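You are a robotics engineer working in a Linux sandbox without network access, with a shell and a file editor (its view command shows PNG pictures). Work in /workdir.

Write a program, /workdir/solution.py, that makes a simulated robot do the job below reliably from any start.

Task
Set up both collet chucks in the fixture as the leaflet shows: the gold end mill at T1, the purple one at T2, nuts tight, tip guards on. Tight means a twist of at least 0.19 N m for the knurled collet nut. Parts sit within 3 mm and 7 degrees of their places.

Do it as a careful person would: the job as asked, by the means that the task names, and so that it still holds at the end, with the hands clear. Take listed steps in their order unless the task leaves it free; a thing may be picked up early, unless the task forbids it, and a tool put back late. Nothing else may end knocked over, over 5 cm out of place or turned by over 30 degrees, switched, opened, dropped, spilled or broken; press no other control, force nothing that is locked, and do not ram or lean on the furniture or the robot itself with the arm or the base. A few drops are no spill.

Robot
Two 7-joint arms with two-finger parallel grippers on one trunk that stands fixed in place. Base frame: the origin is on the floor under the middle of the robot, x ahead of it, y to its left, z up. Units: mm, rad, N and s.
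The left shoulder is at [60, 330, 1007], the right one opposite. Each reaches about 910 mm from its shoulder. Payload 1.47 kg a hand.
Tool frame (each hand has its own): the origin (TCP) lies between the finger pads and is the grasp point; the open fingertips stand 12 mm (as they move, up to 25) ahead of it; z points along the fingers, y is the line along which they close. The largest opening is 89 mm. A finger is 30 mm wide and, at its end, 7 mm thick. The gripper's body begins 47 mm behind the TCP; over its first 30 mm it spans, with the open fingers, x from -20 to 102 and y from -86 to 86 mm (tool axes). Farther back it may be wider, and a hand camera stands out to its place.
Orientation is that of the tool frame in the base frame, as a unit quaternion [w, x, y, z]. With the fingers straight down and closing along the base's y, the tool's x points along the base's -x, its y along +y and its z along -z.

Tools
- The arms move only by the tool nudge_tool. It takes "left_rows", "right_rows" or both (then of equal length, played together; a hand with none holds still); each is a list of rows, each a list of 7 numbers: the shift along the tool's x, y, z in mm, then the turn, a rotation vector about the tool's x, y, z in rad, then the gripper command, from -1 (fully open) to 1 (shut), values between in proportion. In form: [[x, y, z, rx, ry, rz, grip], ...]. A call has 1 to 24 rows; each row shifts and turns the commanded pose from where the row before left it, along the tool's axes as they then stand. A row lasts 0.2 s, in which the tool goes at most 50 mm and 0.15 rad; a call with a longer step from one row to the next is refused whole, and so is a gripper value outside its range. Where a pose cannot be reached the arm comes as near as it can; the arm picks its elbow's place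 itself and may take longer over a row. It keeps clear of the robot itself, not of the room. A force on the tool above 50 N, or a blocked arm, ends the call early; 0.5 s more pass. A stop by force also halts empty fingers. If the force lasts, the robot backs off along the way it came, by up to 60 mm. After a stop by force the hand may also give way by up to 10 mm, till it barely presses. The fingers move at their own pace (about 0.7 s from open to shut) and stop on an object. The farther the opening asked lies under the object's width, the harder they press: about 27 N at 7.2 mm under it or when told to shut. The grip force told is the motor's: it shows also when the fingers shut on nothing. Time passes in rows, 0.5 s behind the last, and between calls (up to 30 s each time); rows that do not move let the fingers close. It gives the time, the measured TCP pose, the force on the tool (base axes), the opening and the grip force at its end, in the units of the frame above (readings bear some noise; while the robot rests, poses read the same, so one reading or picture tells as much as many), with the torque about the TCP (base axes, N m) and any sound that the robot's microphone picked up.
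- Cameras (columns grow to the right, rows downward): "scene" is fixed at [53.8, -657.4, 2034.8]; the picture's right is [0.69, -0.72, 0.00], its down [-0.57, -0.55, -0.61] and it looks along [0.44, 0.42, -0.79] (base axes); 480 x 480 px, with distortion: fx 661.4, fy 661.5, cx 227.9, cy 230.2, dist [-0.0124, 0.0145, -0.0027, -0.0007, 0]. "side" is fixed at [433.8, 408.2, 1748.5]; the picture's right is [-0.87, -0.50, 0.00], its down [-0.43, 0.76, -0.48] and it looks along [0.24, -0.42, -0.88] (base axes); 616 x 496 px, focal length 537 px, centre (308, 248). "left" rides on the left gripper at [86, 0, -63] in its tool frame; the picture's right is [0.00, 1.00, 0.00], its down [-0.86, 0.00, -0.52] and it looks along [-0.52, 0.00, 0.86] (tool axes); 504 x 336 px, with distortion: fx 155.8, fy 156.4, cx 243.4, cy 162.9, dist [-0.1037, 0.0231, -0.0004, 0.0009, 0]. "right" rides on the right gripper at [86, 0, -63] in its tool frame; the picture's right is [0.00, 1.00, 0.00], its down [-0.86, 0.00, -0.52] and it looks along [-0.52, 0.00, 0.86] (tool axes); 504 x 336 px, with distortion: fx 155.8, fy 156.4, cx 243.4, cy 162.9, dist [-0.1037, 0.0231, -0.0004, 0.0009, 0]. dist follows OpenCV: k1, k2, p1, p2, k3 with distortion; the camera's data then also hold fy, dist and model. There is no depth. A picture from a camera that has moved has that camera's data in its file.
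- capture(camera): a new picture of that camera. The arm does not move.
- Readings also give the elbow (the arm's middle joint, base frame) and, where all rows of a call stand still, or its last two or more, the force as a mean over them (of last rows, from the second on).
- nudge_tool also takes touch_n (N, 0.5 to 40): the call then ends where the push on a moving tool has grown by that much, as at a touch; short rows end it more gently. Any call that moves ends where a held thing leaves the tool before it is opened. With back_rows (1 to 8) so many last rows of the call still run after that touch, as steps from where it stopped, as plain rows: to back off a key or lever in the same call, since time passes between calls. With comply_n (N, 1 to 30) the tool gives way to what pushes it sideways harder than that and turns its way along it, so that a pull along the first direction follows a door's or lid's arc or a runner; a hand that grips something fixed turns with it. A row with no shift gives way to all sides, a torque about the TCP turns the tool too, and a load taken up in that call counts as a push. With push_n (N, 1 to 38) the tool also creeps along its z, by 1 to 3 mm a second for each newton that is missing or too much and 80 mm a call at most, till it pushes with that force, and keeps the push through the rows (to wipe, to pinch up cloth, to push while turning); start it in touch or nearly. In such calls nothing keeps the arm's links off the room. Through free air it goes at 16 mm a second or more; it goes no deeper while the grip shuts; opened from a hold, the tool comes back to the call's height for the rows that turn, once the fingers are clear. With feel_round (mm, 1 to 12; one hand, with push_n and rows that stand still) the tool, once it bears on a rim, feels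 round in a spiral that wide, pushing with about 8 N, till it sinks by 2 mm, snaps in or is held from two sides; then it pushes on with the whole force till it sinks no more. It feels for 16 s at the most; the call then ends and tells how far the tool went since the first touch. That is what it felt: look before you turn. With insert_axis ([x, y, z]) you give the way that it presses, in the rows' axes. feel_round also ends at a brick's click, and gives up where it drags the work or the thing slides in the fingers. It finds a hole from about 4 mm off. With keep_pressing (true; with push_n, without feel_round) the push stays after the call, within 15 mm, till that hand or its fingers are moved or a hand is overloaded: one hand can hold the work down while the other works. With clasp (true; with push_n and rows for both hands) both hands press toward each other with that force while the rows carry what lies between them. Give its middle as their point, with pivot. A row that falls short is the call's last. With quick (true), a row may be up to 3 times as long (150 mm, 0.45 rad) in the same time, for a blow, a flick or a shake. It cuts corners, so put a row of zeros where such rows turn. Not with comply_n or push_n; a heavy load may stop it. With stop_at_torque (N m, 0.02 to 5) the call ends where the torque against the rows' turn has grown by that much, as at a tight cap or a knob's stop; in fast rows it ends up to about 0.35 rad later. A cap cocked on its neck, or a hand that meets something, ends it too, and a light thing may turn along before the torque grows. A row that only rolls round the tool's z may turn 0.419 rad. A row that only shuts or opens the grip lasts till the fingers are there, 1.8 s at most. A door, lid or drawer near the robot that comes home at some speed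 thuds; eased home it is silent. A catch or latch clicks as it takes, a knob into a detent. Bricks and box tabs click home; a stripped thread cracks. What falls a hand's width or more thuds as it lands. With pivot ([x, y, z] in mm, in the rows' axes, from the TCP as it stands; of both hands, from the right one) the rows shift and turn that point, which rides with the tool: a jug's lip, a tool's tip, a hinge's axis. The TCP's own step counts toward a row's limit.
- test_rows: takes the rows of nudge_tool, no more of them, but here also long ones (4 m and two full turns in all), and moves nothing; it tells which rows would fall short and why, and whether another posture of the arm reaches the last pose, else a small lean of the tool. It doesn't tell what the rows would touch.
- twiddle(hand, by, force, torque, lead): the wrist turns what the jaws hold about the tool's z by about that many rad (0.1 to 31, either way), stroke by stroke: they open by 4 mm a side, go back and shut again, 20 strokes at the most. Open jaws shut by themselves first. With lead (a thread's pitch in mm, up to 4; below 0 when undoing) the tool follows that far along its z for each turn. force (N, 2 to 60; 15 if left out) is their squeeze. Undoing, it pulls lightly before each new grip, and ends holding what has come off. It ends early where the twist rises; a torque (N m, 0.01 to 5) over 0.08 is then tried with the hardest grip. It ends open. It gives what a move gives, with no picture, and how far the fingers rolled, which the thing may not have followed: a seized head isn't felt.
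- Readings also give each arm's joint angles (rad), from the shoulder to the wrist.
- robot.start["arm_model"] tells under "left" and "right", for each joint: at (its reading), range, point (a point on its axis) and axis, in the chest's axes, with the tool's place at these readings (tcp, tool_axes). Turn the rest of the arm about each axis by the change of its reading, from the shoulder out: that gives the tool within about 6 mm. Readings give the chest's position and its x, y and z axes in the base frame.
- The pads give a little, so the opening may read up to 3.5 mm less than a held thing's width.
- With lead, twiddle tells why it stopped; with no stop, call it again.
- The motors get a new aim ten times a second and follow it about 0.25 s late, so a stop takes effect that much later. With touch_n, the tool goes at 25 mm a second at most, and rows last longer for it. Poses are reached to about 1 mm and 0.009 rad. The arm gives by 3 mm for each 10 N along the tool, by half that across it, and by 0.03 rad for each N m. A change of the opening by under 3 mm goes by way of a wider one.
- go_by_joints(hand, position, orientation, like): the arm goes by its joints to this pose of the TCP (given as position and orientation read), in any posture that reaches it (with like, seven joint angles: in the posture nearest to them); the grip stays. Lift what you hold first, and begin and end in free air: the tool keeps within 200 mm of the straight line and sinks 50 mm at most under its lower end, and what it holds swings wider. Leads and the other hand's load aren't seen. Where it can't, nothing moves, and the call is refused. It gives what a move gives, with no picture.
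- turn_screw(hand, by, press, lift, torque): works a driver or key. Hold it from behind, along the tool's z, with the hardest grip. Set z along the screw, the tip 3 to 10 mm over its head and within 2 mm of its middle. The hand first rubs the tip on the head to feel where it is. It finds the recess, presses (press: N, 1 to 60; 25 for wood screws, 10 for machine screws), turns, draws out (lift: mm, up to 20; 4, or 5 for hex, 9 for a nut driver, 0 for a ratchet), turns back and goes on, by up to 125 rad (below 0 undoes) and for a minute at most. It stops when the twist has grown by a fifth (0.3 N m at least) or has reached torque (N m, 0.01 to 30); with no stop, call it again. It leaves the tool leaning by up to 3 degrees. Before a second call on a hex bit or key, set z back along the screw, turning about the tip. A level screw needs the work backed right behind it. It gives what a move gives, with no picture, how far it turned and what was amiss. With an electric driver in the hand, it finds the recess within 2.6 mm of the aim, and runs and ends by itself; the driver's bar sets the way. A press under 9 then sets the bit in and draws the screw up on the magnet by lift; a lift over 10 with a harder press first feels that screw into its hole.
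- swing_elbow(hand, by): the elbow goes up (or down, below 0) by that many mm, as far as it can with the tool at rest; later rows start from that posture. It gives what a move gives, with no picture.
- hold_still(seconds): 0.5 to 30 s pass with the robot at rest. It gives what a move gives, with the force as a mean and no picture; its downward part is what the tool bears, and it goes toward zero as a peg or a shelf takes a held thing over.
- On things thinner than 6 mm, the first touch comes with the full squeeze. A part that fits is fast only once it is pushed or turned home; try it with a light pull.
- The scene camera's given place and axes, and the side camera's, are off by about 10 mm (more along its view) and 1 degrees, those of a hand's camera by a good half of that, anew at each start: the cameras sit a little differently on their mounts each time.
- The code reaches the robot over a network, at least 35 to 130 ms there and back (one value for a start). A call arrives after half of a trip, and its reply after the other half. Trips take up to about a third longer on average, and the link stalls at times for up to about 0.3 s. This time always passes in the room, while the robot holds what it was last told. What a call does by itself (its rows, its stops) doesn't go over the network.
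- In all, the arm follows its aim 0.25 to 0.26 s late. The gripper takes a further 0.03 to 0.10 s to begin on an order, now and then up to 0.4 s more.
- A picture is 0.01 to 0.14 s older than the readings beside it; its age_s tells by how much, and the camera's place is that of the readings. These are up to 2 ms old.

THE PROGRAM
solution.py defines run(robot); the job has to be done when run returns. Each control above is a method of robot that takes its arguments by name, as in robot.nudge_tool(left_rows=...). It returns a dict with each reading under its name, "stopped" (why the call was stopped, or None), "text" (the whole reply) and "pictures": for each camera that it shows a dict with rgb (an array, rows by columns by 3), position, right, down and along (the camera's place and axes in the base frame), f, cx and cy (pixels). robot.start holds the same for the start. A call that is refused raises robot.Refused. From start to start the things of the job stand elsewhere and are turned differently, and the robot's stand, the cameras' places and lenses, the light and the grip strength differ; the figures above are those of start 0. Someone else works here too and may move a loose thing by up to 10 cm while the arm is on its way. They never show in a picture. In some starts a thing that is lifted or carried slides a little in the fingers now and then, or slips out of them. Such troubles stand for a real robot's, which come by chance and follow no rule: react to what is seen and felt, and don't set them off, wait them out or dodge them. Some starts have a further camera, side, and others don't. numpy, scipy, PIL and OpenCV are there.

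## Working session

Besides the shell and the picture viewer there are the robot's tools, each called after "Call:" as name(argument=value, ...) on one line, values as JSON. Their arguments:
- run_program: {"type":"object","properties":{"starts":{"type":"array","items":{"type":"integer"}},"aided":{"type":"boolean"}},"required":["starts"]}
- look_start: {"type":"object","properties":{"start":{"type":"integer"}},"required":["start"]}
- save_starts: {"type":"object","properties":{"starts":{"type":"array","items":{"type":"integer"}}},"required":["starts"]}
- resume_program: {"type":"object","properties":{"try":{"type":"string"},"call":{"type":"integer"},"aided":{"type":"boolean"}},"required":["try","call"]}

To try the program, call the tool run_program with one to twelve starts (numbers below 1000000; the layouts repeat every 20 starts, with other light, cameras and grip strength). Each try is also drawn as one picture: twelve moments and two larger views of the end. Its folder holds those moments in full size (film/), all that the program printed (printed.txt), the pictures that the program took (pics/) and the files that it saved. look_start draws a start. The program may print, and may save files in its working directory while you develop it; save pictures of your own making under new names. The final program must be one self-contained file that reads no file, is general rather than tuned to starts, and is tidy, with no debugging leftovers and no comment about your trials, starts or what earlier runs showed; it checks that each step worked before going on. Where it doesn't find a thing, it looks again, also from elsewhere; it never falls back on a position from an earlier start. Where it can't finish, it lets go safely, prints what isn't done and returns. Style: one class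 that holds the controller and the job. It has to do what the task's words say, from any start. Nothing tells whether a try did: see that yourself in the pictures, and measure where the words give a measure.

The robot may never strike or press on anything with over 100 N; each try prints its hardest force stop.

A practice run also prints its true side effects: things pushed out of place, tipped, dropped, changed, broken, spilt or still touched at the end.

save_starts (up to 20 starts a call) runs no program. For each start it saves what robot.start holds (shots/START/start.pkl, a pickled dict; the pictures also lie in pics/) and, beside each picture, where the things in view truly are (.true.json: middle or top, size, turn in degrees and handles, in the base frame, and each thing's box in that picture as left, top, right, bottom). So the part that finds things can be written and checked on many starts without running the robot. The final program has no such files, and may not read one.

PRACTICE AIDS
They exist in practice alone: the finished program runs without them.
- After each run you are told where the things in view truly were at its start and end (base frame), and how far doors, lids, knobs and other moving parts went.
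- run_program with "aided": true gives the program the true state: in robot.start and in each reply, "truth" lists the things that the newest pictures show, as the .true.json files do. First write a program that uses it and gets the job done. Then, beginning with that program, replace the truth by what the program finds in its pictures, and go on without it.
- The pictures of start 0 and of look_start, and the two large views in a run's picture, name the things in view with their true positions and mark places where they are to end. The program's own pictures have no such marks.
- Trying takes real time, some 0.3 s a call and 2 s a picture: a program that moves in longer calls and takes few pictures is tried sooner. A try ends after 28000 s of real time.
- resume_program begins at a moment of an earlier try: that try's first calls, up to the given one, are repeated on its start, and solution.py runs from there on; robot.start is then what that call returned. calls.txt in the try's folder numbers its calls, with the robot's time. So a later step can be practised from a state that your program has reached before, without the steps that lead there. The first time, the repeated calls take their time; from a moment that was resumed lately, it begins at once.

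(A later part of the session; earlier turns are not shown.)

Call:
resume_program(try="runs/009_start3", call=284, aided=true)

```text
start 3: the program ran to its end; ended at 383 s after 64 calls; force stops 0; side effects: none; picture: runs/010_start3/film.png
truly, at the start (base frame, mm): collet chuck middle [730.0, 251.0, 807.0], turned -51.0 degrees; yellow ringed collet middle [576.0, -183.0, 758.0], turned 74.0 degrees; gold coated end mill middle [719.0, -215.0, 779.0], turned 101.0 degrees; yellow tip guard middle [538.0, -290.0, 752.0], turned 67.0 degrees; collet chuck middle [695.0, 168.0, 807.0], turned -9.0 degrees; blue ringed collet middle [560.0, -229.0, 758.0], turned 82.0 degrees; purple coated end mill middle [730.0, -270.0, 782.0], turned 141.0 degrees; blue tip guard middle [650.0, -251.0, 752.0], turned 67.0 degrees; knurled collet nut middle [583.0, 134.0, 751.0], turned 118.0 degrees; knurled collet nut middle [535.0, 288.0, 751.0], turned 71.0 degrees
truly, at the end (base frame, mm): collet chuck middle [723.0, 6.0, 817.0], turned -92.0 degrees; yellow ringed collet middle [723.0, 6.0, 868.0], turned 90.0 degrees; gold coated end mill middle [723.0, 6.0, 883.0], turned 101.0 degrees; yellow tip guard middle [723.0, 5.0, 906.0], turned 89.0 degrees; collet chuck middle [724.0, -115.0, 817.0], turned -90.0 degrees; blue ringed collet middle [724.0, -115.0, 868.0], turned 94.0 degrees; purple coated end mill middle [909.0, -140.0, 774.0], turned 81.0 degrees; blue tip guard middle [650.0, -251.0, 752.0], turned 67.0 degrees; knurled collet nut middle [723.0, 6.0, 876.0], turned 108.0 degrees; knurled collet nut middle [535.0, 288.0, 751.0], turned 71.0 degrees; chuck stand middle [713.0, 210.0, 777.0], turned -113.0 degrees; collet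 chuck leaflet middle [1009.0, -18.0, 873.0], turned -96.0 degrees; end mill stand middle [724.0, -243.0, 755.0], turned -79.0 degrees
 [723.49   5.07 930.57] F [-0.14, 0.11, -0.2] M [-0.01, 0.01, 0.02] gap 17.0  352.8
right shift [0, 0, -2] G [723.79   5.27 928.77] F [0.15, 0.1, -0.19] M [-0.01, 0.0, 0.0] gap 17.0  354.3
right shift [0, 0, -2] G [723.89   4.97 926.67] F [-0.25, 0.16, -0.09] M [-0.03, -0.04, -0.01] gap 17.0  355.9
right shift [0, 0, -2] G [723.09   5.27 925.17] F [-0.02, 0.25, -0.17] M [0.01, -0.02, -0.01] gap 17.0  357.4
right shift [0, 0, -2] G [723.99   4.37 923.47] F [-0.18, 0.12, -0.32] M [0.01, -0.03, 0.02] gap 17.0  359.0
right shift [0, 0, -2] G [724.79   5.37 921.47] F [-0.14, 0.0, -0.21] M [0.0, 0.02, 0.04] gap 17.0  360.5
right shift [0, 0, -2] G [723.99   5.27 920.17] F [0.09, 0.14, 1.32] M [0.03, -0.03, 0.03] gap 17.0  362.1
right shift [0, 0, -2] G [724.02   5.47 920.19] F [0.13, 0.04, 3.6] M [0.05, -0.01, 0.01] gap 17.0  363.6
right shift [0, 0, -2] G [724.34   6.   920.1 ] F [-0.5, -0.05, 5.61] M [0.0, -0.01, -0.02] gap 17.0  365.2
right shift [0, 0, -2] G [724.36   5.9  920.11] F [-0.61, -0.27, 6.93] M [-0.02, -0.01, -0.01] gap 17.0  366.7
   TRUTH [('yellow', [724.0, 6.0, 906.0], 89.0, 1, [894.0, 919.0])]
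right shift [0, 0, -1] G [724.36   6.   920.11] F [-0.42, -0.23, 7.62] M [-0.02, 0.02, -0.03] gap 17.0  368.4
   TRUTH [('yellow', [724.0, 6.0, 906.0], 89.0, 1, [894.0, 919.0])]
right shift [0, 0, 0] G [724.36   6.   920.11] F [-0.38, -0.1, 7.51] M [0.02, 0.02, -0.02] gap 17.0  369.8
right shift [0, 0, 1.5] G [724.36   5.9  920.11] F [-0.02, -0.29, 6.48] M [0.01, -0.03, -0.01] gap 17.0  371.2
right shift [0, 0, 1.5] G [724.24   5.68 920.1 ] F [-0.27, -0.3, 5.49] M [-0.03, -0.02, 0.01] gap 17.0  372.5
right shift [0, 0, 1.5] G [724.02   5.27 919.99] F [0.32, 0.05, 3.68] M [0.01, 0.01, 0.02] gap 17.0  373.9
right shift [0, 0, 1.5] G [723.61   4.77 920.08] F [-0.01, 0.44, 2.78] M [0.01, -0.01, 0.01] gap 17.0  375.2
right shift [0, 0, 1.5] G [723.59   4.77 920.07] F [0.33, 0.21, 0.86] M [0.01, 0.01, -0.01] gap 17.0  376.6
right shift [0, 0, 1.5] G [723.99   5.57 921.57] F [-0.16, 0.05, 0.09] M [0.0, 0.0, -0.01] gap 17.0  377.9
   TRUTH [('yellow', [724.0, 5.0, 908.0], 89.0, 0, [895.0, 920.0])]
right shift [0, 0, -9] G [723.97   5.93 920.02] F [-1.09, 0.26, 8.13] M [0.02, -0.03, -0.03] gap 17.0  380.1
right gap 40 -> 39.9 0.0 F [-0.4, 0.8, -0.3] [0.03, 0.0, 0.0] [720.6   3.4 929.2] 381.5
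right shift [0, 0, 40] G [723.42   5.   952.55] F [-1.0, 0.6, 0.0] M [-0.01, 0.0, -0.02] gap 39.9  383.0
   TRUTH [('yellow', [723.0, 5.0, 906.0], 89.0, 0, [894.0, 919.0])]
```

```bash
cd /workdir; cat runs/010_start3/printed.txt | sed "s/, ('knurle', \[535.*//" | cut -c1-190
```

```text
left turn -1 az -27.0 tz 0.01 G [723.19   5.5  873.76] F [-2.2, -0.79, -0.26] M [0.02, 0.0, 0.0] gap 43.1  317.2
left turn -1 az -27.5 tz 0.12 G [723.06   5.64 873.77] F [-0.94, -0.78, 0.28] M [0.01, -0.01, 0.11] gap 43.1  318.6
left turn -1 az -27.7 tz 0.51 G [723.06   5.63 873.77] F [-0.6, -0.84, -0.23] M [0.04, -0.02, 0.5] gap 43.1  319.9
   TRUTH [('knurle', [723.0, 6.0, 876.0], 108.0, 0, [865.0, 887.0])
left shift [0, 0, 0] G [723.18   5.63 873.78] F [-0.52, -0.81, -0.06] M [0.02, 0.0, 0.43] gap 43.1  321.8
left gap 60 -> 59.3 0.0 F [-0.2, 0.2, 0.7] [0.01, 0.02, 0.01] [719.3   8.1 883. ] 322.7
left shift [0, 0, 80] G [723.44   4.77 954.97] F [0.4, -0.3, 0.4] M [0.0, -0.01, -0.04] gap 59.3  323.8
   TRUTH [('knurle', [723.0, 6.0, 876.0], 108.0, 0, [865.0, 887.0])
left to [640. 110. 900.] err [ 0.  -0.9 -1. ] [ 2. -0.  3.] None 325.6 [-0.5   0.53  0.72  2.2  -0.7  -0.25  0.07] F [0.3, 0.5, 0.3] 59.3
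right shift [0, 0, 1] G [ 644.28 -146.8   974.89] F [0.6, 0.5, -0.6] M [-0.01, 0.01, 0.02] gap 39.8  326.4
right gap 38 -> 37.6 0.1 F [-0.4, 0.3, 0.3] [-0.01, -0.01, 0.03] [ 534.1 -290.1  821.8] 331.2
right to [ 533.95 -290.35  776.14] err [ 0.8 -0.2 -1.1] [-2. -1. -2.] None 332.5 [-0.06  0.3  -0.02  2.48 -0.92 -0.09  0.77] F [0.2, 0.0, 0.4] 37.6
right gap 0 -> 17.0 26.0 F [0.2, -0.4, -0.6] [0.01, 0.01, -0.03] [ 534.6 -290.6  775.1] 333.7
right shift [0, 0, 213] G [ 535.76 -290.37  980.77] F [-0.01, 0.16, -0.14] M [0.01, 0.01, -0.01] gap 17.0  336.5
right to [720.04   3.42 960.14] err [-1.7  0.3 -2.2] [-0. -3. -2.] None 339.2 [-0.02  0.8   0.78  1.25 -0.7   0.9   0.36] F [0.3, -0.2, -0.5] 17.0
   TRUTH [('yellow', [722.0, 5.0, 935.0], 89.0, 0, [923.0, 948.0])]
right to [720.04   3.42 954.14] err [-1.2 -0.7 -0.6] [-0. -3. -2.] None 340.4 [-0.02  0.81  0.77  1.26 -0.71  0.89  0.36] F [0.2, 0.4, -0.1] 17.0
right shift [0, 0, -2] G [722.89   4.27 943.87] F [-0.21, -0.03, -0.23] M [-0.02, 0.01, 0.01] gap 17.0  341.9
right shift [0, 0, -2] G [722.89   4.87 941.67] F [0.15, -0.17, -0.11] M [-0.02, 0.0, -0.01] gap 17.0  343.5
right shift [0, 0, -2] G [722.99   4.97 939.77] F [-0.08, -0.21, -0.02] M [-0.01, 0.02, 0.03] gap 17.0  345.0
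right shift [0, 0, -2] G [722.99   4.77 938.07] F [0.06, 0.11, -0.05] M [-0.03, -0.02, 0.0] gap 17.0  346.6
right shift [0, 0, -2] G [723.69   5.67 936.77] F [0.19, 0.07, -0.16] M [-0.03, 0.0, -0.05] gap 17.0  348.1
right shift [0, 0, -2] G [723.59   4.77 934.87] F [0.03, -0.07, -0.04] M [0.01, 0.01, -0.04] gap 17.0  349.7
right shift [0, 0, -2] G [723.69   4.97 932.57] F [0.08, 0.03, 0.1] M [0.03, -0.01, 0.02] gap 17.0  351.2
right shift [0, 0, -2] G [723.49   5.07 930.57] F [-0.14, 0.11, -0.2] M [-0.01, 0.01, 0.02] gap 17.0  352.8
right shift [0, 0, -2] G [723.79   5.27 928.77] F [0.15, 0.1, -0.19] M [-0.01, 0.0, 0.0] gap 17.0  354.3
right shift [0, 0, -2] G [723.89   4.97 926.67] F [-0.25, 0.16, -0.09] M [-0.03, -0.04, -0.01] gap 17.0  355.9
right shift [0, 0, -2] G [723.09   5.27 925.17] F [-0.02, 0.25, -0.17] M [0.01, -0.02, -0.01] gap 17.0  357.4
right shift [0, 0, -2] G [723.99   4.37 923.47] F [-0.18, 0.12, -0.32] M [0.01, -0.03, 0.02] gap 17.0  359.0
right shift [0, 0, -2] G [724.79   5.37 921.47] F [-0.14, 0.0, -0.21] M [0.0, 0.02, 0.04] gap 17.0  360.5
right shift [0, 0, -2] G [723.99   5.27 920.17] F [0.09, 0.14, 1.32] M [0.03, -0.03, 0.03] gap 17.0  362.1
right shift [0, 0, -2] G [724.02   5.47 920.19] F [0.13, 0.04, 3.6] M [0.05, -0.01, 0.01] gap 17.0  363.6
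right shift [0, 0, -2] G [724.34   6.   920.1 ] F [-0.5, -0.05, 5.61] M [0.0, -0.01, -0.02] gap 17.0  365.2
right shift [0, 0, -2] G [724.36   5.9  920.11] F [-0.61, -0.27, 6.93] M [-0.02, -0.01, -0.01] gap 17.0  366.7
   TRUTH [('yellow', [724.0, 6.0, 906.0], 89.0, 1, [894.0, 919.0])]
right shift [0, 0, -1] G [724.36   6.   920.11] F [-0.42, -0.23, 7.62] M [-0.02, 0.02, -0.03] gap 17.0  368.4
   TRUTH [('yellow', [724.0, 6.0, 906.0], 89.0, 1, [894.0, 919.0])]
right shift [0, 0, 0] G [724.36   6.   920.11] F [-0.38, -0.1, 7.51] M [0.02, 0.02, -0.02] gap 17.0  369.8
right shift [0, 0, 1.5] G [724.36   5.9  920.11] F [-0.02, -0.29, 6.48] M [0.01, -0.03, -0.01] gap 17.0  371.2
right shift [0, 0, 1.5] G [724.24   5.68 920.1 ] F [-0.27, -0.3, 5.49] M [-0.03, -0.02, 0.01] gap 17.0  372.5
right shift [0, 0, 1.5] G [724.02   5.27 919.99] F [0.32, 0.05, 3.68] M [0.01, 0.01, 0.02] gap 17.0  373.9
right shift [0, 0, 1.5] G [723.61   4.77 920.08] F [-0.01, 0.44, 2.78] M [0.01, -0.01, 0.01] gap 17.0  375.2
right shift [0, 0, 1.5] G [723.59   4.77 920.07] F [0.33, 0.21, 0.86] M [0.01, 0.01, -0.01] gap 17.0  376.6
right shift [0, 0, 1.5] G [723.99   5.57 921.57] F [-0.16, 0.05, 0.09] M [0.0, 0.0, -0.01] gap 17.0  377.9
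   TRUTH [('yellow', [724.0, 5.0, 908.0], 89.0, 0, [895.0, 920.0])]
right shift [0, 0, -9] G [723.97   5.93 920.02] F [-1.09, 0.26, 8.13] M [0.02, -0.03, -0.03] gap 17.0  380.1
right gap 40 -> 39.9 0.0 F [-0.4, 0.8, -0.3] [0.03, 0.0, 0.0] [720.6   3.4 929.2] 381.5
right shift [0, 0, 40] G [723.42   5.   952.55] F [-1.0, 0.6, 0.0] M [-0.01, 0.0, -0.02] gap 39.9  383.0
   TRUTH [('yellow', [723.0, 5.0, 906.0], 89.0, 0, [894.0, 919.0])]
```

```bash
cd /workdir; ls; cat dev.py; cat geo.py; cat fitlib.py
```

```text
__pycache__
dev.py
fitlib.py
geo.py
mont.py
pics
runs
shots
solution.py
start0
t1.py
t2.py
t3.py
t4.py
v
import numpy as np, pickle
from scipy.spatial.transform import Rotation as Rot
np.set_printoptions(precision=2,suppress=True,linewidth=200)
def qR(q): return Rot.from_quat([q[1],q[2],q[3],q[0]]).as_matrix()
def ori(a,t):
    a,t=np.radians(a),np.radians(t)
    z=np.array([np.sin(t)*np.cos(a),np.sin(t)*np.sin(a),-np.cos(t)]); x=np.array([np.cos(t)*np.cos(a),np.cos(t)*np.sin(a),np.sin(t)])
    return np.c_[x,np.cross(z,x),z]
class J:
    def __init__(s,robot):
        s.r=robot; s.last=robot.start; s.grip={'left':-1,'right':-1}; s.log=[]
    def pose(s,h): return np.array(s.last[h+'_position']), qR(s.last[h+'_orientation'])
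    def rows(s,h,rows,**kw):
        rows=[[float(x) for x in r] for r in rows]
        for k in range(0,len(rows),24):
            s.last=s.r.nudge_tool(**{h+'_rows':rows[k:k+24]},**kw)
            if s.last['stopped']: break
        return s.last
    def unwind(s,h):
        q=s.last[h+'_joint angles'][6]; m=s.r.start['arm_model'][h]
        sg=np.dot(m['axis'][6],m['tool_axes'][2]); n=int(abs(q)/0.4)+1
        s.rows(h,[[0,0,0,0,0,-q*np.sign(sg)/n,-1]]*n)
    def move(s,h,p,R,step=40,still=0,quiet=False,**kw):
        p0,R0=s.pose(h); p=np.array(p,float)
        rv=Rot.from_matrix(R0.T@R).as_rotvec()
        n=int(max(1,np.ceil(np.linalg.norm(p-p0)/step),np.ceil(np.linalg.norm(rv)/0.14)))
        rows=[];Rc=R0
        for i in range(n):
            rows.append([*(Rc.T@(p-p0)/n),*(rv/n),s.grip[h]])
            Rc=Rc@Rot.from_rotvec(rv/n).as_matrix()
        rows+=[[0]*6+[s.grip[h]]]*still
        s.rows(h,rows,**kw)
        p1,R1=s.pose(h)
        if not quiet: print(h,'to',p,'err',np.round(p1-p,1),np.round(Rot.from_matrix(R1@R.T).as_rotvec()*1000,0),s.last['stopped'],s.last['t'],np.array(s.last[h+'_joint angles']),'F',s.last[h+'_wrist_force'],s.last[h+'_finger_gap'])
    def shot(s,h,tag=''):
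        o=s.r.capture(camera=h)
        s.log.append((tag,h,o['pictures'][h],{k:v for k,v in s.last.items() if k!='pictures'},o.get('truth')))
    def save(s): pickle.dump(s.log,open('log.pkl','wb'))
    def gap(s,h,mm):
        s.grip[h]=float(np.clip(1-mm/44.5,-1,1)); s.rows(h,[[0]*6+[s.grip[h]]])
        print(h,'gap',mm,'->',s.last[h+'_finger_gap'],s.last[h+'_grasp_force'],'F',s.last[h+'_wrist_force'],s.last[h+'_moment'],s.pose(h)[0],s.last['t'])
    def g(s,h,G,a,t,ahead=10,**kw):
        R=ori(a,t); s.move(h,np.array(G,float)-ahead*R[:,2],R,**kw)
    def shift(s,h,d,step=40,still=0,**kw):
        p,R=s.pose(h); d=np.array(d,float); n=int(max(1,np.ceil(np.linalg.norm(d)/step)))
        s.rows(h,[[*(R.T@d/n),0,0,0,s.grip[h]]]*n+[[0]*6+[s.grip[h]]]*still,**kw); s.say(h,'shift %s'%d)
    def say(s,h,tag):
        p,R=s.pose(h); extra=[l for l in s.last['text'].split('\n') if not l.startswith(('t:','left_','right_','chest','left joints','right joints'))]
        print(h,tag,'G',p+10*R[:,2],'F',s.last.get(h+'_mean force',s.last[h+'_wrist_force']),'M',s.last[h+'_moment'],'gap',s.last[h+'_finger_gap'],s.last['stopped'],extra,s.last['t'])
    def truth(s,name,cam='scene'):
        o=s.r.capture(camera=cam)
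        T=[t for t in o['truth'] if name in t['name']]
        print('   TRUTH',[(t['name'][:6],t['centre'],t.get('yaw'),t.get('tilt'),t.get('foot_top_z')) for t in T]); return T
T1=np.array([723,5.8]); T2=np.array([723,-114.4])
def _probe(s,h,total,step,fmax,name=None):
    for k in range(int(total/step)):
        p,R=s.pose(h)
        s.rows(h,[[*(R.T@[0,0,-step/2]),0,0,0,s.grip[h]]]*2+[[0]*6+[s.grip[h]]]*3)
        p,R=s.pose(h); F=np.array(s.last[h+'_mean force'])
        print('   ',p+10*R[:,2],F,s.last[h+'_moment'],s.last[h+'_finger_gap'],s.last['stopped'] or '',[l for l in s.last['text'].split('\n') if 'heard' in l])
        if F[2]>fmax: break
J.probe=_probe
def _find(s,name,h,pick=None):
    T=[]
    for cam in ('scene',h):
        T+=[t for t in s.r.capture(camera=cam)['truth'] if name in t['name'] and 'leaf' not in t['name'] and 'stand' not in t['name'] and np.hypot(t['centre'][0]-723,min(abs(t['centre'][1]-5),abs(t['centre'][1]+115)))>15]
        if T: break
    T.sort(key=lambda t:t['centre'][1]); return T[0]
def _fetch(s,h,name,gz,t,gap,up,azf=lambda T:0):
    for k in range(4):
        T=s.find(name,h); c=T['centre'][:2]; a=azf(T)
        if T['tilt']>10: raise RuntimeError('lying %s'%T)
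        p,R=s.pose(h); s.shift(h,[0,0,max(1,975-p[2])])
        s.g(h,[*c,960],a,t,quiet=True); s.shot(h,'hover '+name)
        s.g(h,[*c,gz+45],a,t,quiet=True); s.shot(h,'near '+name)
        T2=s.find(name,h)
        if np.abs(np.array(T2['centre'])-T['centre']).max()>2: print('MOVED',T,T2); continue
        s.gap(h,gap); s.g(h,[*c,gz],a,t,step=20); s.shot(h,'pre '+name); s.gap(h,0)
        s.shift(h,[0,0,up-gz],step=25,still=2)
        if s.last[h+'_finger_gap']>3: s.shot(h,'held '+name); return T,a
        print('SLIPPED',name); s.gap(h,89)
J.find=_find; J.fetch=_fetch
class K(J):
    """with commanded-pose tracking"""
    def __init__(s,robot):
        J.__init__(s,robot); s.last=robot.hold_still(seconds=0.5); s.aim={h:s.pose(h) for h in ('left','right')}
        for h in s.aim: s.grip[h]=1 if s.last[h+'_grasp_force']>10 else 1-s.last[h+'_finger_gap']/44.5
    def play(s,h,poses,blend=0,**kw):
        rows=[]; p0,R0=s.aim[h]
        for p,R in poses:
            rows.append([*(R0.T@(p-p0)),*Rot.from_matrix(R0.T@R).as_rotvec(),s.grip[h]]); p0,R0=p,R
        s.rows(h,rows,**kw)
        s.aim[h]=s.pose(h) if s.last['stopped'] else (p0,R0)
        if blend and not s.last['stopped']:
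            p,R=s.pose(h); s.aim[h]=(p0+blend*(p-p0),R0@Rot.from_rotvec(blend*Rot.from_matrix(R0.T@R).as_rotvec()).as_matrix())
    def move(s,h,p,R,step=40,still=1,quiet=False,blend=0.35,**kw):
        p0,R0=s.aim[h]; p=np.array(p,float); rv=Rot.from_matrix(R0.T@R).as_rotvec()
        n=int(max(1,np.ceil(np.linalg.norm(p-p0)/step),np.ceil(np.linalg.norm(rv)/0.14)))
        s.play(h,[(p0+(p-p0)*k/n,R0@Rot.from_rotvec(rv*k/n).as_matrix()) for k in range(1,n+1)]+[(p,R)]*still,blend,**kw)
        p1,R1=s.pose(h)
        if not quiet: print(h,'to',p,'err',np.round(p1-p,1),np.round(Rot.from_matrix(R1@R.T).as_rotvec()*1000,0),s.last['stopped'],s.last['t'],np.array(s.last[h+'_joint angles']),'F',s.last[h+'_wrist_force'],s.last[h+'_finger_gap'])
    def shift(s,h,d,step=40,still=0,**kw):
        s.move(h,s.aim[h][0]+d,s.aim[h][1],step,still,True,0,**kw); s.say(h,'shift %s'%d)
    def turn(s,h,c,deg,dz=0,step=8,still=0,**kw):
        p0,R0=s.aim[h]; n=int(np.ceil(abs(deg)/step)); c=np.array([*c[:2],0.]); P=[]
        for k in range(1,n+1):
            Q=Rot.from_rotvec([0,0,np.radians(deg)*k/n]).as_matrix(); P.append((c+Q@(p0-c)+[0,0,dz*k/n],Q@R0))
        s.play(h,P+P[-1:]*still,**kw)
        p,R=s.pose(h); F=np.array(s.last.get(h+'_mean force',s.last[h+'_wrist_force']))
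        s.say(h,'turn %.0f az %.1f tz %.2f'%(deg,np.degrees(np.arctan2(R[1,0],R[0,0])),s.last[h+'_moment'][2]+np.cross(p-c,F)[2]/1000))
    def probe(s,h,total,step,fmax):
        for k in range(int(total/step)):
            s.shift(h,[0,0,-step],step=step/2,still=3)
            if s.last[h+'_mean force'][2]>fmax: break
    def say(s,h,tag):
        p,R=s.pose(h); extra=[l[:90] for l in s.last['text'].split('\n') if not l.startswith(('t:','left_','right_','chest','left joints','right joints','stops so'))]
        print(h,tag,'G',p+10*R[:,2],'F',s.last.get(h+'_mean force',s.last[h+'_wrist_force']),'M',s.last[h+'_moment'],'gap',s.last[h+'_finger_gap'],extra or '',s.last['t'])
T1=np.array([723.7,5.2]); T2=np.array([723.7,-114.8])
import numpy as np, cv2, json, pickle
from scipy.spatial.transform import Rotation as Rot
def camR(p): 
    M=np.array([p['right'],p['down'],p['along']],float).T
    u,_,vt=np.linalg.svd(M); return u@vt
def KD(p):
    K=np.array([[p['f'],0,p['cx']],[0,p.get('fy',p['f']),p['cy']],[0,0,1.]]); return K,np.array(p.get('dist',np.zeros(5)),float)
def proj(p,X,d=np.zeros(6)):
    R=camR(p); c=np.array(p['position'])+R@d[:3]; R=R@Rot.from_rotvec(d[3:]).as_matrix()
    Y=(np.atleast_2d(X)-c)@R
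    K,D=KD(p)
    x,y=Y[:,0]/Y[:,2],Y[:,1]/Y[:,2]; r2=x*x+y*y; g=1+D[0]*r2+D[1]*r2*r2+D[4]*r2**3
    return np.c_[K[0,0]*(x*g+2*D[2]*x*y+D[3]*(r2+2*x*x))+K[0,2],K[1,1]*(y*g+D[2]*(r2+2*y*y)+2*D[3]*x*y)+K[1,2]]
def ray(p,uv,d=np.zeros(6)):
    R=camR(p); c=np.array(p['position'])+R@d[:3]; R=R@Rot.from_rotvec(d[3:]).as_matrix()
    K,D=KD(p)
    n=cv2.undistortPointsIter(np.array(uv,float).reshape(-1,1,2),K,D,None,None,(3,50,1e-9)).reshape(-1,2)
    return c,np.c_[n,np.ones(len(n))]@R.T
def onz(p,uv,z,d=np.zeros(6)):
    c,r=ray(p,uv,d); return c+r*((z-c[2])/r[:,2])[:,None]
def ortho(p,z,x0,x1,y0,y1,res,d=np.zeros(6)):
    xs=np.arange(x1,x0,-res); ys=np.arange(y1,y0,-res)
    Y,X=np.meshgrid(ys,xs)
    uv=proj(p,np.c_[X.ravel(),Y.ravel(),np.full(X.size,z)],d).reshape(*X.shape,2).astype(np.float32)
    return cv2.remap(p['rgb'],uv[...,0],uv[...,1],cv2.INTER_CUBIC)
def truth(i):
    s=pickle.load(open(f'/workdir/shots/{i}/start.pkl','rb')); T={}
    for c in s['pictures']:
        T[c]=[t for t in json.load(open(f'/workdir/shots/{i}/pics/000_{c}.true.json'))['things'] if 'size' in t]
    return s,T
import numpy as np, cv2, pickle
from scipy.spatial.transform import Rotation as Rot
from scipy.optimize import least_squares
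from scipy.ndimage import map_coordinates
from geo import camR, KD
np.set_printoptions(precision=2,suppress=True,linewidth=200)
class View:
    def __init__(s,p,hand,st=None):
        s.p=p; s.hand=hand; s.R=camR(p); s.c=np.array(p['position'],float); s.K,s.D=KD(p); s.st=st
        s.rgb=p['rgb']; s.im=cv2.GaussianBlur(p['rgb'].astype(np.float32),(0,0),0.6)
    def pose(s,d): return s.c+s.R@d[:3], s.R@Rot.from_rotvec(d[3:6]).as_matrix()
    def proj(s,X,d):
        c,R=s.pose(d); Y=(X-c)@R; K,D=s.K.copy(),s.D.copy()
        if len(d)>6:
            K[0,0]+=d[6];K[1,1]+=d[6];K[0,2]+=d[7];K[1,2]+=d[8];D[0]+=d[9]
        x,y=Y[:,0]/Y[:,2],Y[:,1]/Y[:,2]; r2=x*x+y*y; g=1+D[0]*r2+D[1]*r2*r2
        return np.c_[K[0,0]*(x*g+2*D[2]*x*y+D[3]*(r2+2*x*x))+K[0,2],K[1,1]*(y*g+D[2]*(r2+2*y*y)+2*D[3]*x*y)+K[1,2]]
    def free(s,uv):
        u,v=uv.T; h,w=s.rgb.shape[:2]
        ok=(u>4)&(u<w-5)&(v>4)&(v<270)
        du=np.abs(u-240)
        return ok&~((v>180)&(du>45)&(du<90+(v-180)*1.2))
    def edges(s,X,O,d,w,pol=0,thr=4):
        uv=s.proj(X,d); 
        T=O
        t=s.proj(X+0.1*T,d)-uv; t/=np.linalg.norm(t,axis=1)[:,None]+1e-12
        n=np.c_[t[:,1],-t[:,0]]
        k=np.arange(-w-0.5,w+0.51,0.25)
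        P=(uv[:,None]+n[:,None]*k[None,:,None]).astype(np.float32)
        prof=np.stack([map_coordinates(s.im[...,c],[P[...,1],P[...,0]],order=3,prefilter=False,mode='nearest') for c in range(3)],-1)
        g=(prof[:,4:]-prof[:,:-4]); kk=k[2:-2]
        m=np.linalg.norm(g,axis=2)/np.sqrt(3)
        if pol: m=m*(np.sign(g.sum(2))==pol)
        i=np.argmax(m*np.exp(-0.5*(kk/(w*1.2))**2),1); 
        r=np.arange(len(X))
        for _ in range(4):
            i=np.clip(i,1,len(kk)-2); i=i+np.argmax(np.stack([m[r,i-1],m[r,i],m[r,i+1]],1),1)-1
        ok=(i>0)&(i<len(kk)-1); i=np.clip(i,1,len(kk)-2)
        a,b,c=m[r,i-1],m[r,i],m[r,i+1]
        off=kk[i]+0.25*np.clip(0.5*(a-c)/np.minimum(a-2*b+c,-1e-6),-1,1)
        ok&=(b>thr)&s.free(uv)
        return uv+n*off[:,None],n,ok,b
def circle(c,r,n=48,a=None):
    if a is None: a=np.arange(n)*2*np.pi/n
    return np.c_[c[0]+r*np.cos(a),c[1]+r*np.sin(a),np.full(len(a),c[2])],np.c_[-np.sin(a),np.cos(a),0*a]
def line(p,q,n):
    p,q=np.array(p,float),np.array(q,float); t=(np.arange(n)+0.5)/n
    return p+(q-p)*t[:,None],np.tile((q-p)/np.linalg.norm(q-p),(n,1))
def fit(views,model,x0,mount,ws,prior=None,verbose=True):
    """model(x,view)->list of (X,T,pol); mount(x,view)->d"""
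    x=np.array(x0,float)
    for w in ws:
        obs=[]
        for v in views:
            parts=model(x,v); o=[v.edges(X,T,mount(x,v),w,pol) for X,T,pol in parts]
            obs.append([np.concatenate([a[k] for a in o]) for k in range(4)]+[np.concatenate([np.full(len(p[0]),i) for i,p in enumerate(parts)])])
        def res(x,split=False):
            out=[]
            for v,(e,n,ok,b,_) in zip(views,obs):
                X=np.concatenate([p[0] for p in model(x,v)])
                out.append(((v.proj(X[ok],mount(x,v))-e[ok])*n[ok]).sum(1))
            if split: return out
            if prior: out.append(prior(x))
            return np.concatenate(out)
        r=least_squares(res,x,loss='cauchy',f_scale=max(0.25,w/6),x_scale='jac',max_nfev=15); x=r.x
        if verbose: print('w',w,'n',len(r.fun),'mad',np.median(np.abs(r.fun)).round(3))
    return x,res(x,True),obs,r
def draw(v,parts,d,box,sc=5,obs=None):
    im=cv2.resize(v.rgb[box[1]:box[3],box[0]:box[2],::-1],None,fx=sc,fy=sc,interpolation=cv2.INTER_CUBIC)
    for X,*_ in parts:
        for u in v.proj(X,d):
            cv2.circle(im,tuple(int(round(t*16)) for t in ((u-box[:2]+0.5)*sc-0.5)),16,(0,0,255),-1,cv2.LINE_AA,4)
    return im
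```

```bash
cd /workdir; cat t3.py; cat solution.py; cat mont.py; ls runs; ls shots/0 shots/0/pics; cat shots/0/pics/*scene.true.json | head -150
```

```text
from fitlib import *; from mont import mont
L=pickle.load(open('runs/004_start0/log.pkl','rb'))
V=[View(l[2],l[1],l[3]) for l in L]; V=V[:8]+V[9:17]
A=np.radians(np.r_[np.arange(-60,61,4),np.arange(120,241,4)])
names='x y z yaw half Ro Ri zb bx by rb'.split()
def model(x,v,bolts=True):
    cx,cy,z,yaw,half,Ro,Ri,zb,bx,by,rb=x[:11]
    out=[]
    for s in (1,-1):
        out.append((*circle([0,s*half,z],Ro,a=A),0)); out.append((*circle([0,s*half,z],Ri,a=A),0))
    if bolts:
      for sx in (1,-1):
        for sy in (1,0,-1): out.append((*circle([sx*bx,sy*by,zb],rb,12),0))
    R=Rot.from_rotvec([0,0,yaw]).as_matrix()
    return [(X@R.T+[cx,cy,0],T@R.T,p) for X,T,p in out]
mount=lambda x,v: x[11:17] if v.hand=='left' else x[17:23]
x0=np.r_[725,-55,815,0,60,33,18,752,37,100,5,np.zeros(12)]
pr=lambda x: np.r_[x[11:14]/50,x[14:17]/0.1,x[17:20]/50,x[20:23]/0.1,(x[:11]-x0[:11])/100]
x,res,obs,r=fit(V,lambda x,v:model(x,v,False),x0,mount,[10,8,6,4,3,2,1.5],pr)
print(dict(zip(names,x[:11].round(3)))); print(x[11:14],x[14:17]*1000,x[17:20],x[20:23]*1000)
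print([np.median(np.abs(a)).round(2) for a in res])
mont([draw(V[k],model(x,V[k]),mount(x,V[k]),np.array([130,60,400,250]),3) for k in (0,3,6,8)],'v/a.png',2,1)
pickle.dump(x,open('v/x.pkl','wb'))
import sys; sys.path.insert(0,'/workdir')
from dev import *
def run(robot):
    j=K(robot)
    try: job(j)
    except RuntimeError as e: print('ABORT',e)
    j.save()
def job(j):
    h='left'; t=28
    for k in range(14):
        j.turn(h,T1,-0.7,0,still=3)
        if abs(j.last[h+'_moment'][2])>0.45: break
    j.truth('nut',h)
    j.shift(h,[0,0,0],still=5)
    j.gap(h,60); j.shift(h,[0,0,80]); j.truth('nut',h); j.shot(h,'tight')
    j.move(h,[640,110,900],ori(-40,50))
    h='right'; t=24
    j.fetch(h,'yellow tip',767,t,38,980,lambda o:5)
    j.g(h,[*T1,916+27+8],26,t); j.shot(h,'over'); j.shot('left','observer')
    j.truth('yellow tip',h)
    j.g(h,[*T1,916+27+2],26,t)
    j.probe(h,34,2,12)
    j.truth('yellow tip',h); j.shot('left','observer')
    j.probe(h,6,1,-100)
    j.truth('yellow tip',h)
    j.shift(h,[0,0,0],still=3)
    for k in range(6): j.shift(h,[0,0,1.5],still=3)
    j.truth('yellow tip',h)
    j.shift(h,[0,0,-9],step=2,still=3)
    j.gap(h,40); j.shift(h,[0,0,40]); j.shot(h,'placed'); j.shot('left','observer')
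    j.truth('yellow tip',h)
import cv2, numpy as np, sys
def mont(files,out,cols=2,scale=2,crop=None):
    ims=[]
    for f in files:
        im=cv2.imread(f) if isinstance(f,str) else f
        if crop: im=im[crop[1]:crop[3],crop[0]:crop[2]]
        im=cv2.resize(im,None,fx=scale,fy=scale,interpolation=cv2.INTER_CUBIC)
        if isinstance(f,str): cv2.putText(im,f.split('/')[-1],(4,14),0,0.5,(0,255,255),1)
        ims.append(im)
    h=max(i.shape[0] for i in ims); w=max(i.shape[1] for i in ims)
    ims=[cv2.copyMakeBorder(i,0,h-i.shape[0],0,w-i.shape[1],cv2.BORDER_CONSTANT) for i in ims]
    while len(ims)%cols: ims.append(np.zeros_like(ims[0]))
    cv2.imwrite(out,np.vstack([np.hstack(ims[r:r+cols]) for r in range(0,len(ims),cols)]))
if __name__=='__main__':
    out=sys.argv[1]; cols=int(sys.argv[2]); scale=float(sys.argv[3]); crop=None if sys.argv[4]=='-' else [int(x) for x in sys.argv[4].split(',')]
    mont(sys.argv[5:],out,cols,scale,crop)
002_start2
003_start0
004_start0
005_start0
006_start0
007_start1
007_start3
008_start3
009_start3
010_start3
shots/0:
pics
start.pkl

shots/0/pics:
000_left.json
000_left.png
000_left.true.json
000_right.json
000_right.png
000_right.true.json
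000_scene.json
000_scene.png
000_scene.true.json
000_side.json
000_side.png
000_side.true.json
{"time_s": 0.0, "things": [{"name": "collet chuck", "centre": [738.0, 304.0, 807.0], "size": [47.0, 50.0, 118.0], "yaw": -31.0, "tilt": 0, "foot_top_z": [748.0, 866.0], "box": [121, 137, 141, 165]}, {"name": "yellow ringed collet", "centre": [518.0, -161.0, 758.0], "size": [26.0, 26.0, 36.0], "yaw": 101.0, "tilt": 0, "foot_top_z": [740.0, 776.0], "box": [194, 334, 206, 352]}, {"name": "gold coated end mill", "centre": [781.0, -280.0, 779.0], "size": [10.0, 10.0, 66.0], "yaw": 64.0, "tilt": 0, "foot_top_z": [746.0, 812.0], "box": [320, 286, 327, 301]}, {"name": "yellow tip guard", "centre": [635.0, -163.0, 752.0], "size": [17.0, 17.0, 25.0], "yaw": 75.0, "tilt": 0, "foot_top_z": [740.0, 765.0], "box": [234, 305, 242, 317]}, {"name": "collet chuck", "centre": [732.0, 214.0, 807.0], "size": [47.0, 50.0, 118.0], "yaw": 11.0, "tilt": 0, "foot_top_z": [748.0, 866.0], "box": [143, 158, 164, 185]}, {"name": "blue ringed collet", "centre": [649.0, -376.0, 758.0], "size": [26.0, 26.0, 36.0], "yaw": 120.0, "tilt": 0, "foot_top_z": [740.0, 776.0], "box": [310, 359, 325, 376]}, {"name": "purple coated end mill", "centre": [756.0, -331.0, 782.0], "size": [12.0, 12.0, 73.0], "yaw": 104.0, "tilt": 0, "foot_top_z": [746.0, 819.0], "box": [331, 305, 340, 322]}, {"name": "blue tip guard", "centre": [576.0, -360.0, 752.0], "size": [19.0, 19.0, 25.0], "yaw": 78.0, "tilt": 0, "foot_top_z": [740.0, 765.0], "box": [283, 380, 293, 394]}, {"name": "knurled collet nut", "centre": [583.0, 102.0, 751.0], "size": [45.0, 45.0, 22.0], "yaw": 82.0, "tilt": 0, "foot_top_z": [740.0, 762.0], "box": [131, 246, 151, 265]}, {"name": "knurled collet nut", "centre": [575.0, 280.0, 751.0], "size": [45.0, 45.0, 22.0], "yaw":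 75.0, "tilt": 0, "foot_top_z": [740.0, 762.0], "box": [80, 206, 99, 224]}, {"name": "chuck stand", "centre": [735.0, 259.0, 777.0], "size": [170.0, 76.0, 74.0], "yaw": -93.0, "tilt": 0, "foot_top_z": [740.0, 814.0], "box": [110, 145, 178, 213]}]}
```

```bash
cd /workdir; python3 mont.py v/a.png 2 1.4 - shots/0/pics/000_scene.png shots/0/pics/000_side.png shots/0/pics/000_left.png shots/0/pics/000_right.png; ls runs/007_start1/pics | head -80; nproc; free -m
```

```text
000_left.json
000_left.png
000_right.json
000_right.png
000_scene.json
000_scene.png
000_side.json
000_side.png
005_scene.json
005_scene.png
008_left.json
008_left.png
011_left.json
011_left.png
012_scene.json
012_scene.png
015_left.json
015_left.png
019_left.json
019_left.png
021_left.json
021_left.png
022_right.json
022_right.png
028_left.json
028_left.png
029_left.json
029_left.png
030_scene.json
030_scene.png
033_left.json
033_left.png
036_left.json
036_left.png
037_scene.json
037_scene.png
040_left.json
040_left.png
044_left.json
044_left.png
046_left.json
046_left.png
047_right.json
047_right.png
053_left.json
053_left.png
054_left.json
054_left.png
056_scene.json
056_scene.png
059_right.json
059_right.png
061_right.json
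061_right.png
062_scene.json
062_scene.png
065_right.json
065_right.png
069_right.json
069_right.png
071_right.json
071_right.png
072_left.json
072_left.png
073_right.json
073_right.png
087_right.json
087_right.png
088_left.json
088_left.png
091_right.json
091_right.png
092_left.json
092_left.png
093_right.json
093_right.png
094_scene.json
094_scene.png
097_right.json
097_right.png
2
               total        used        free      shared  buff/cache   available
Mem:            3984         309        3679          13         213        3675
Swap:              0           0           0
```

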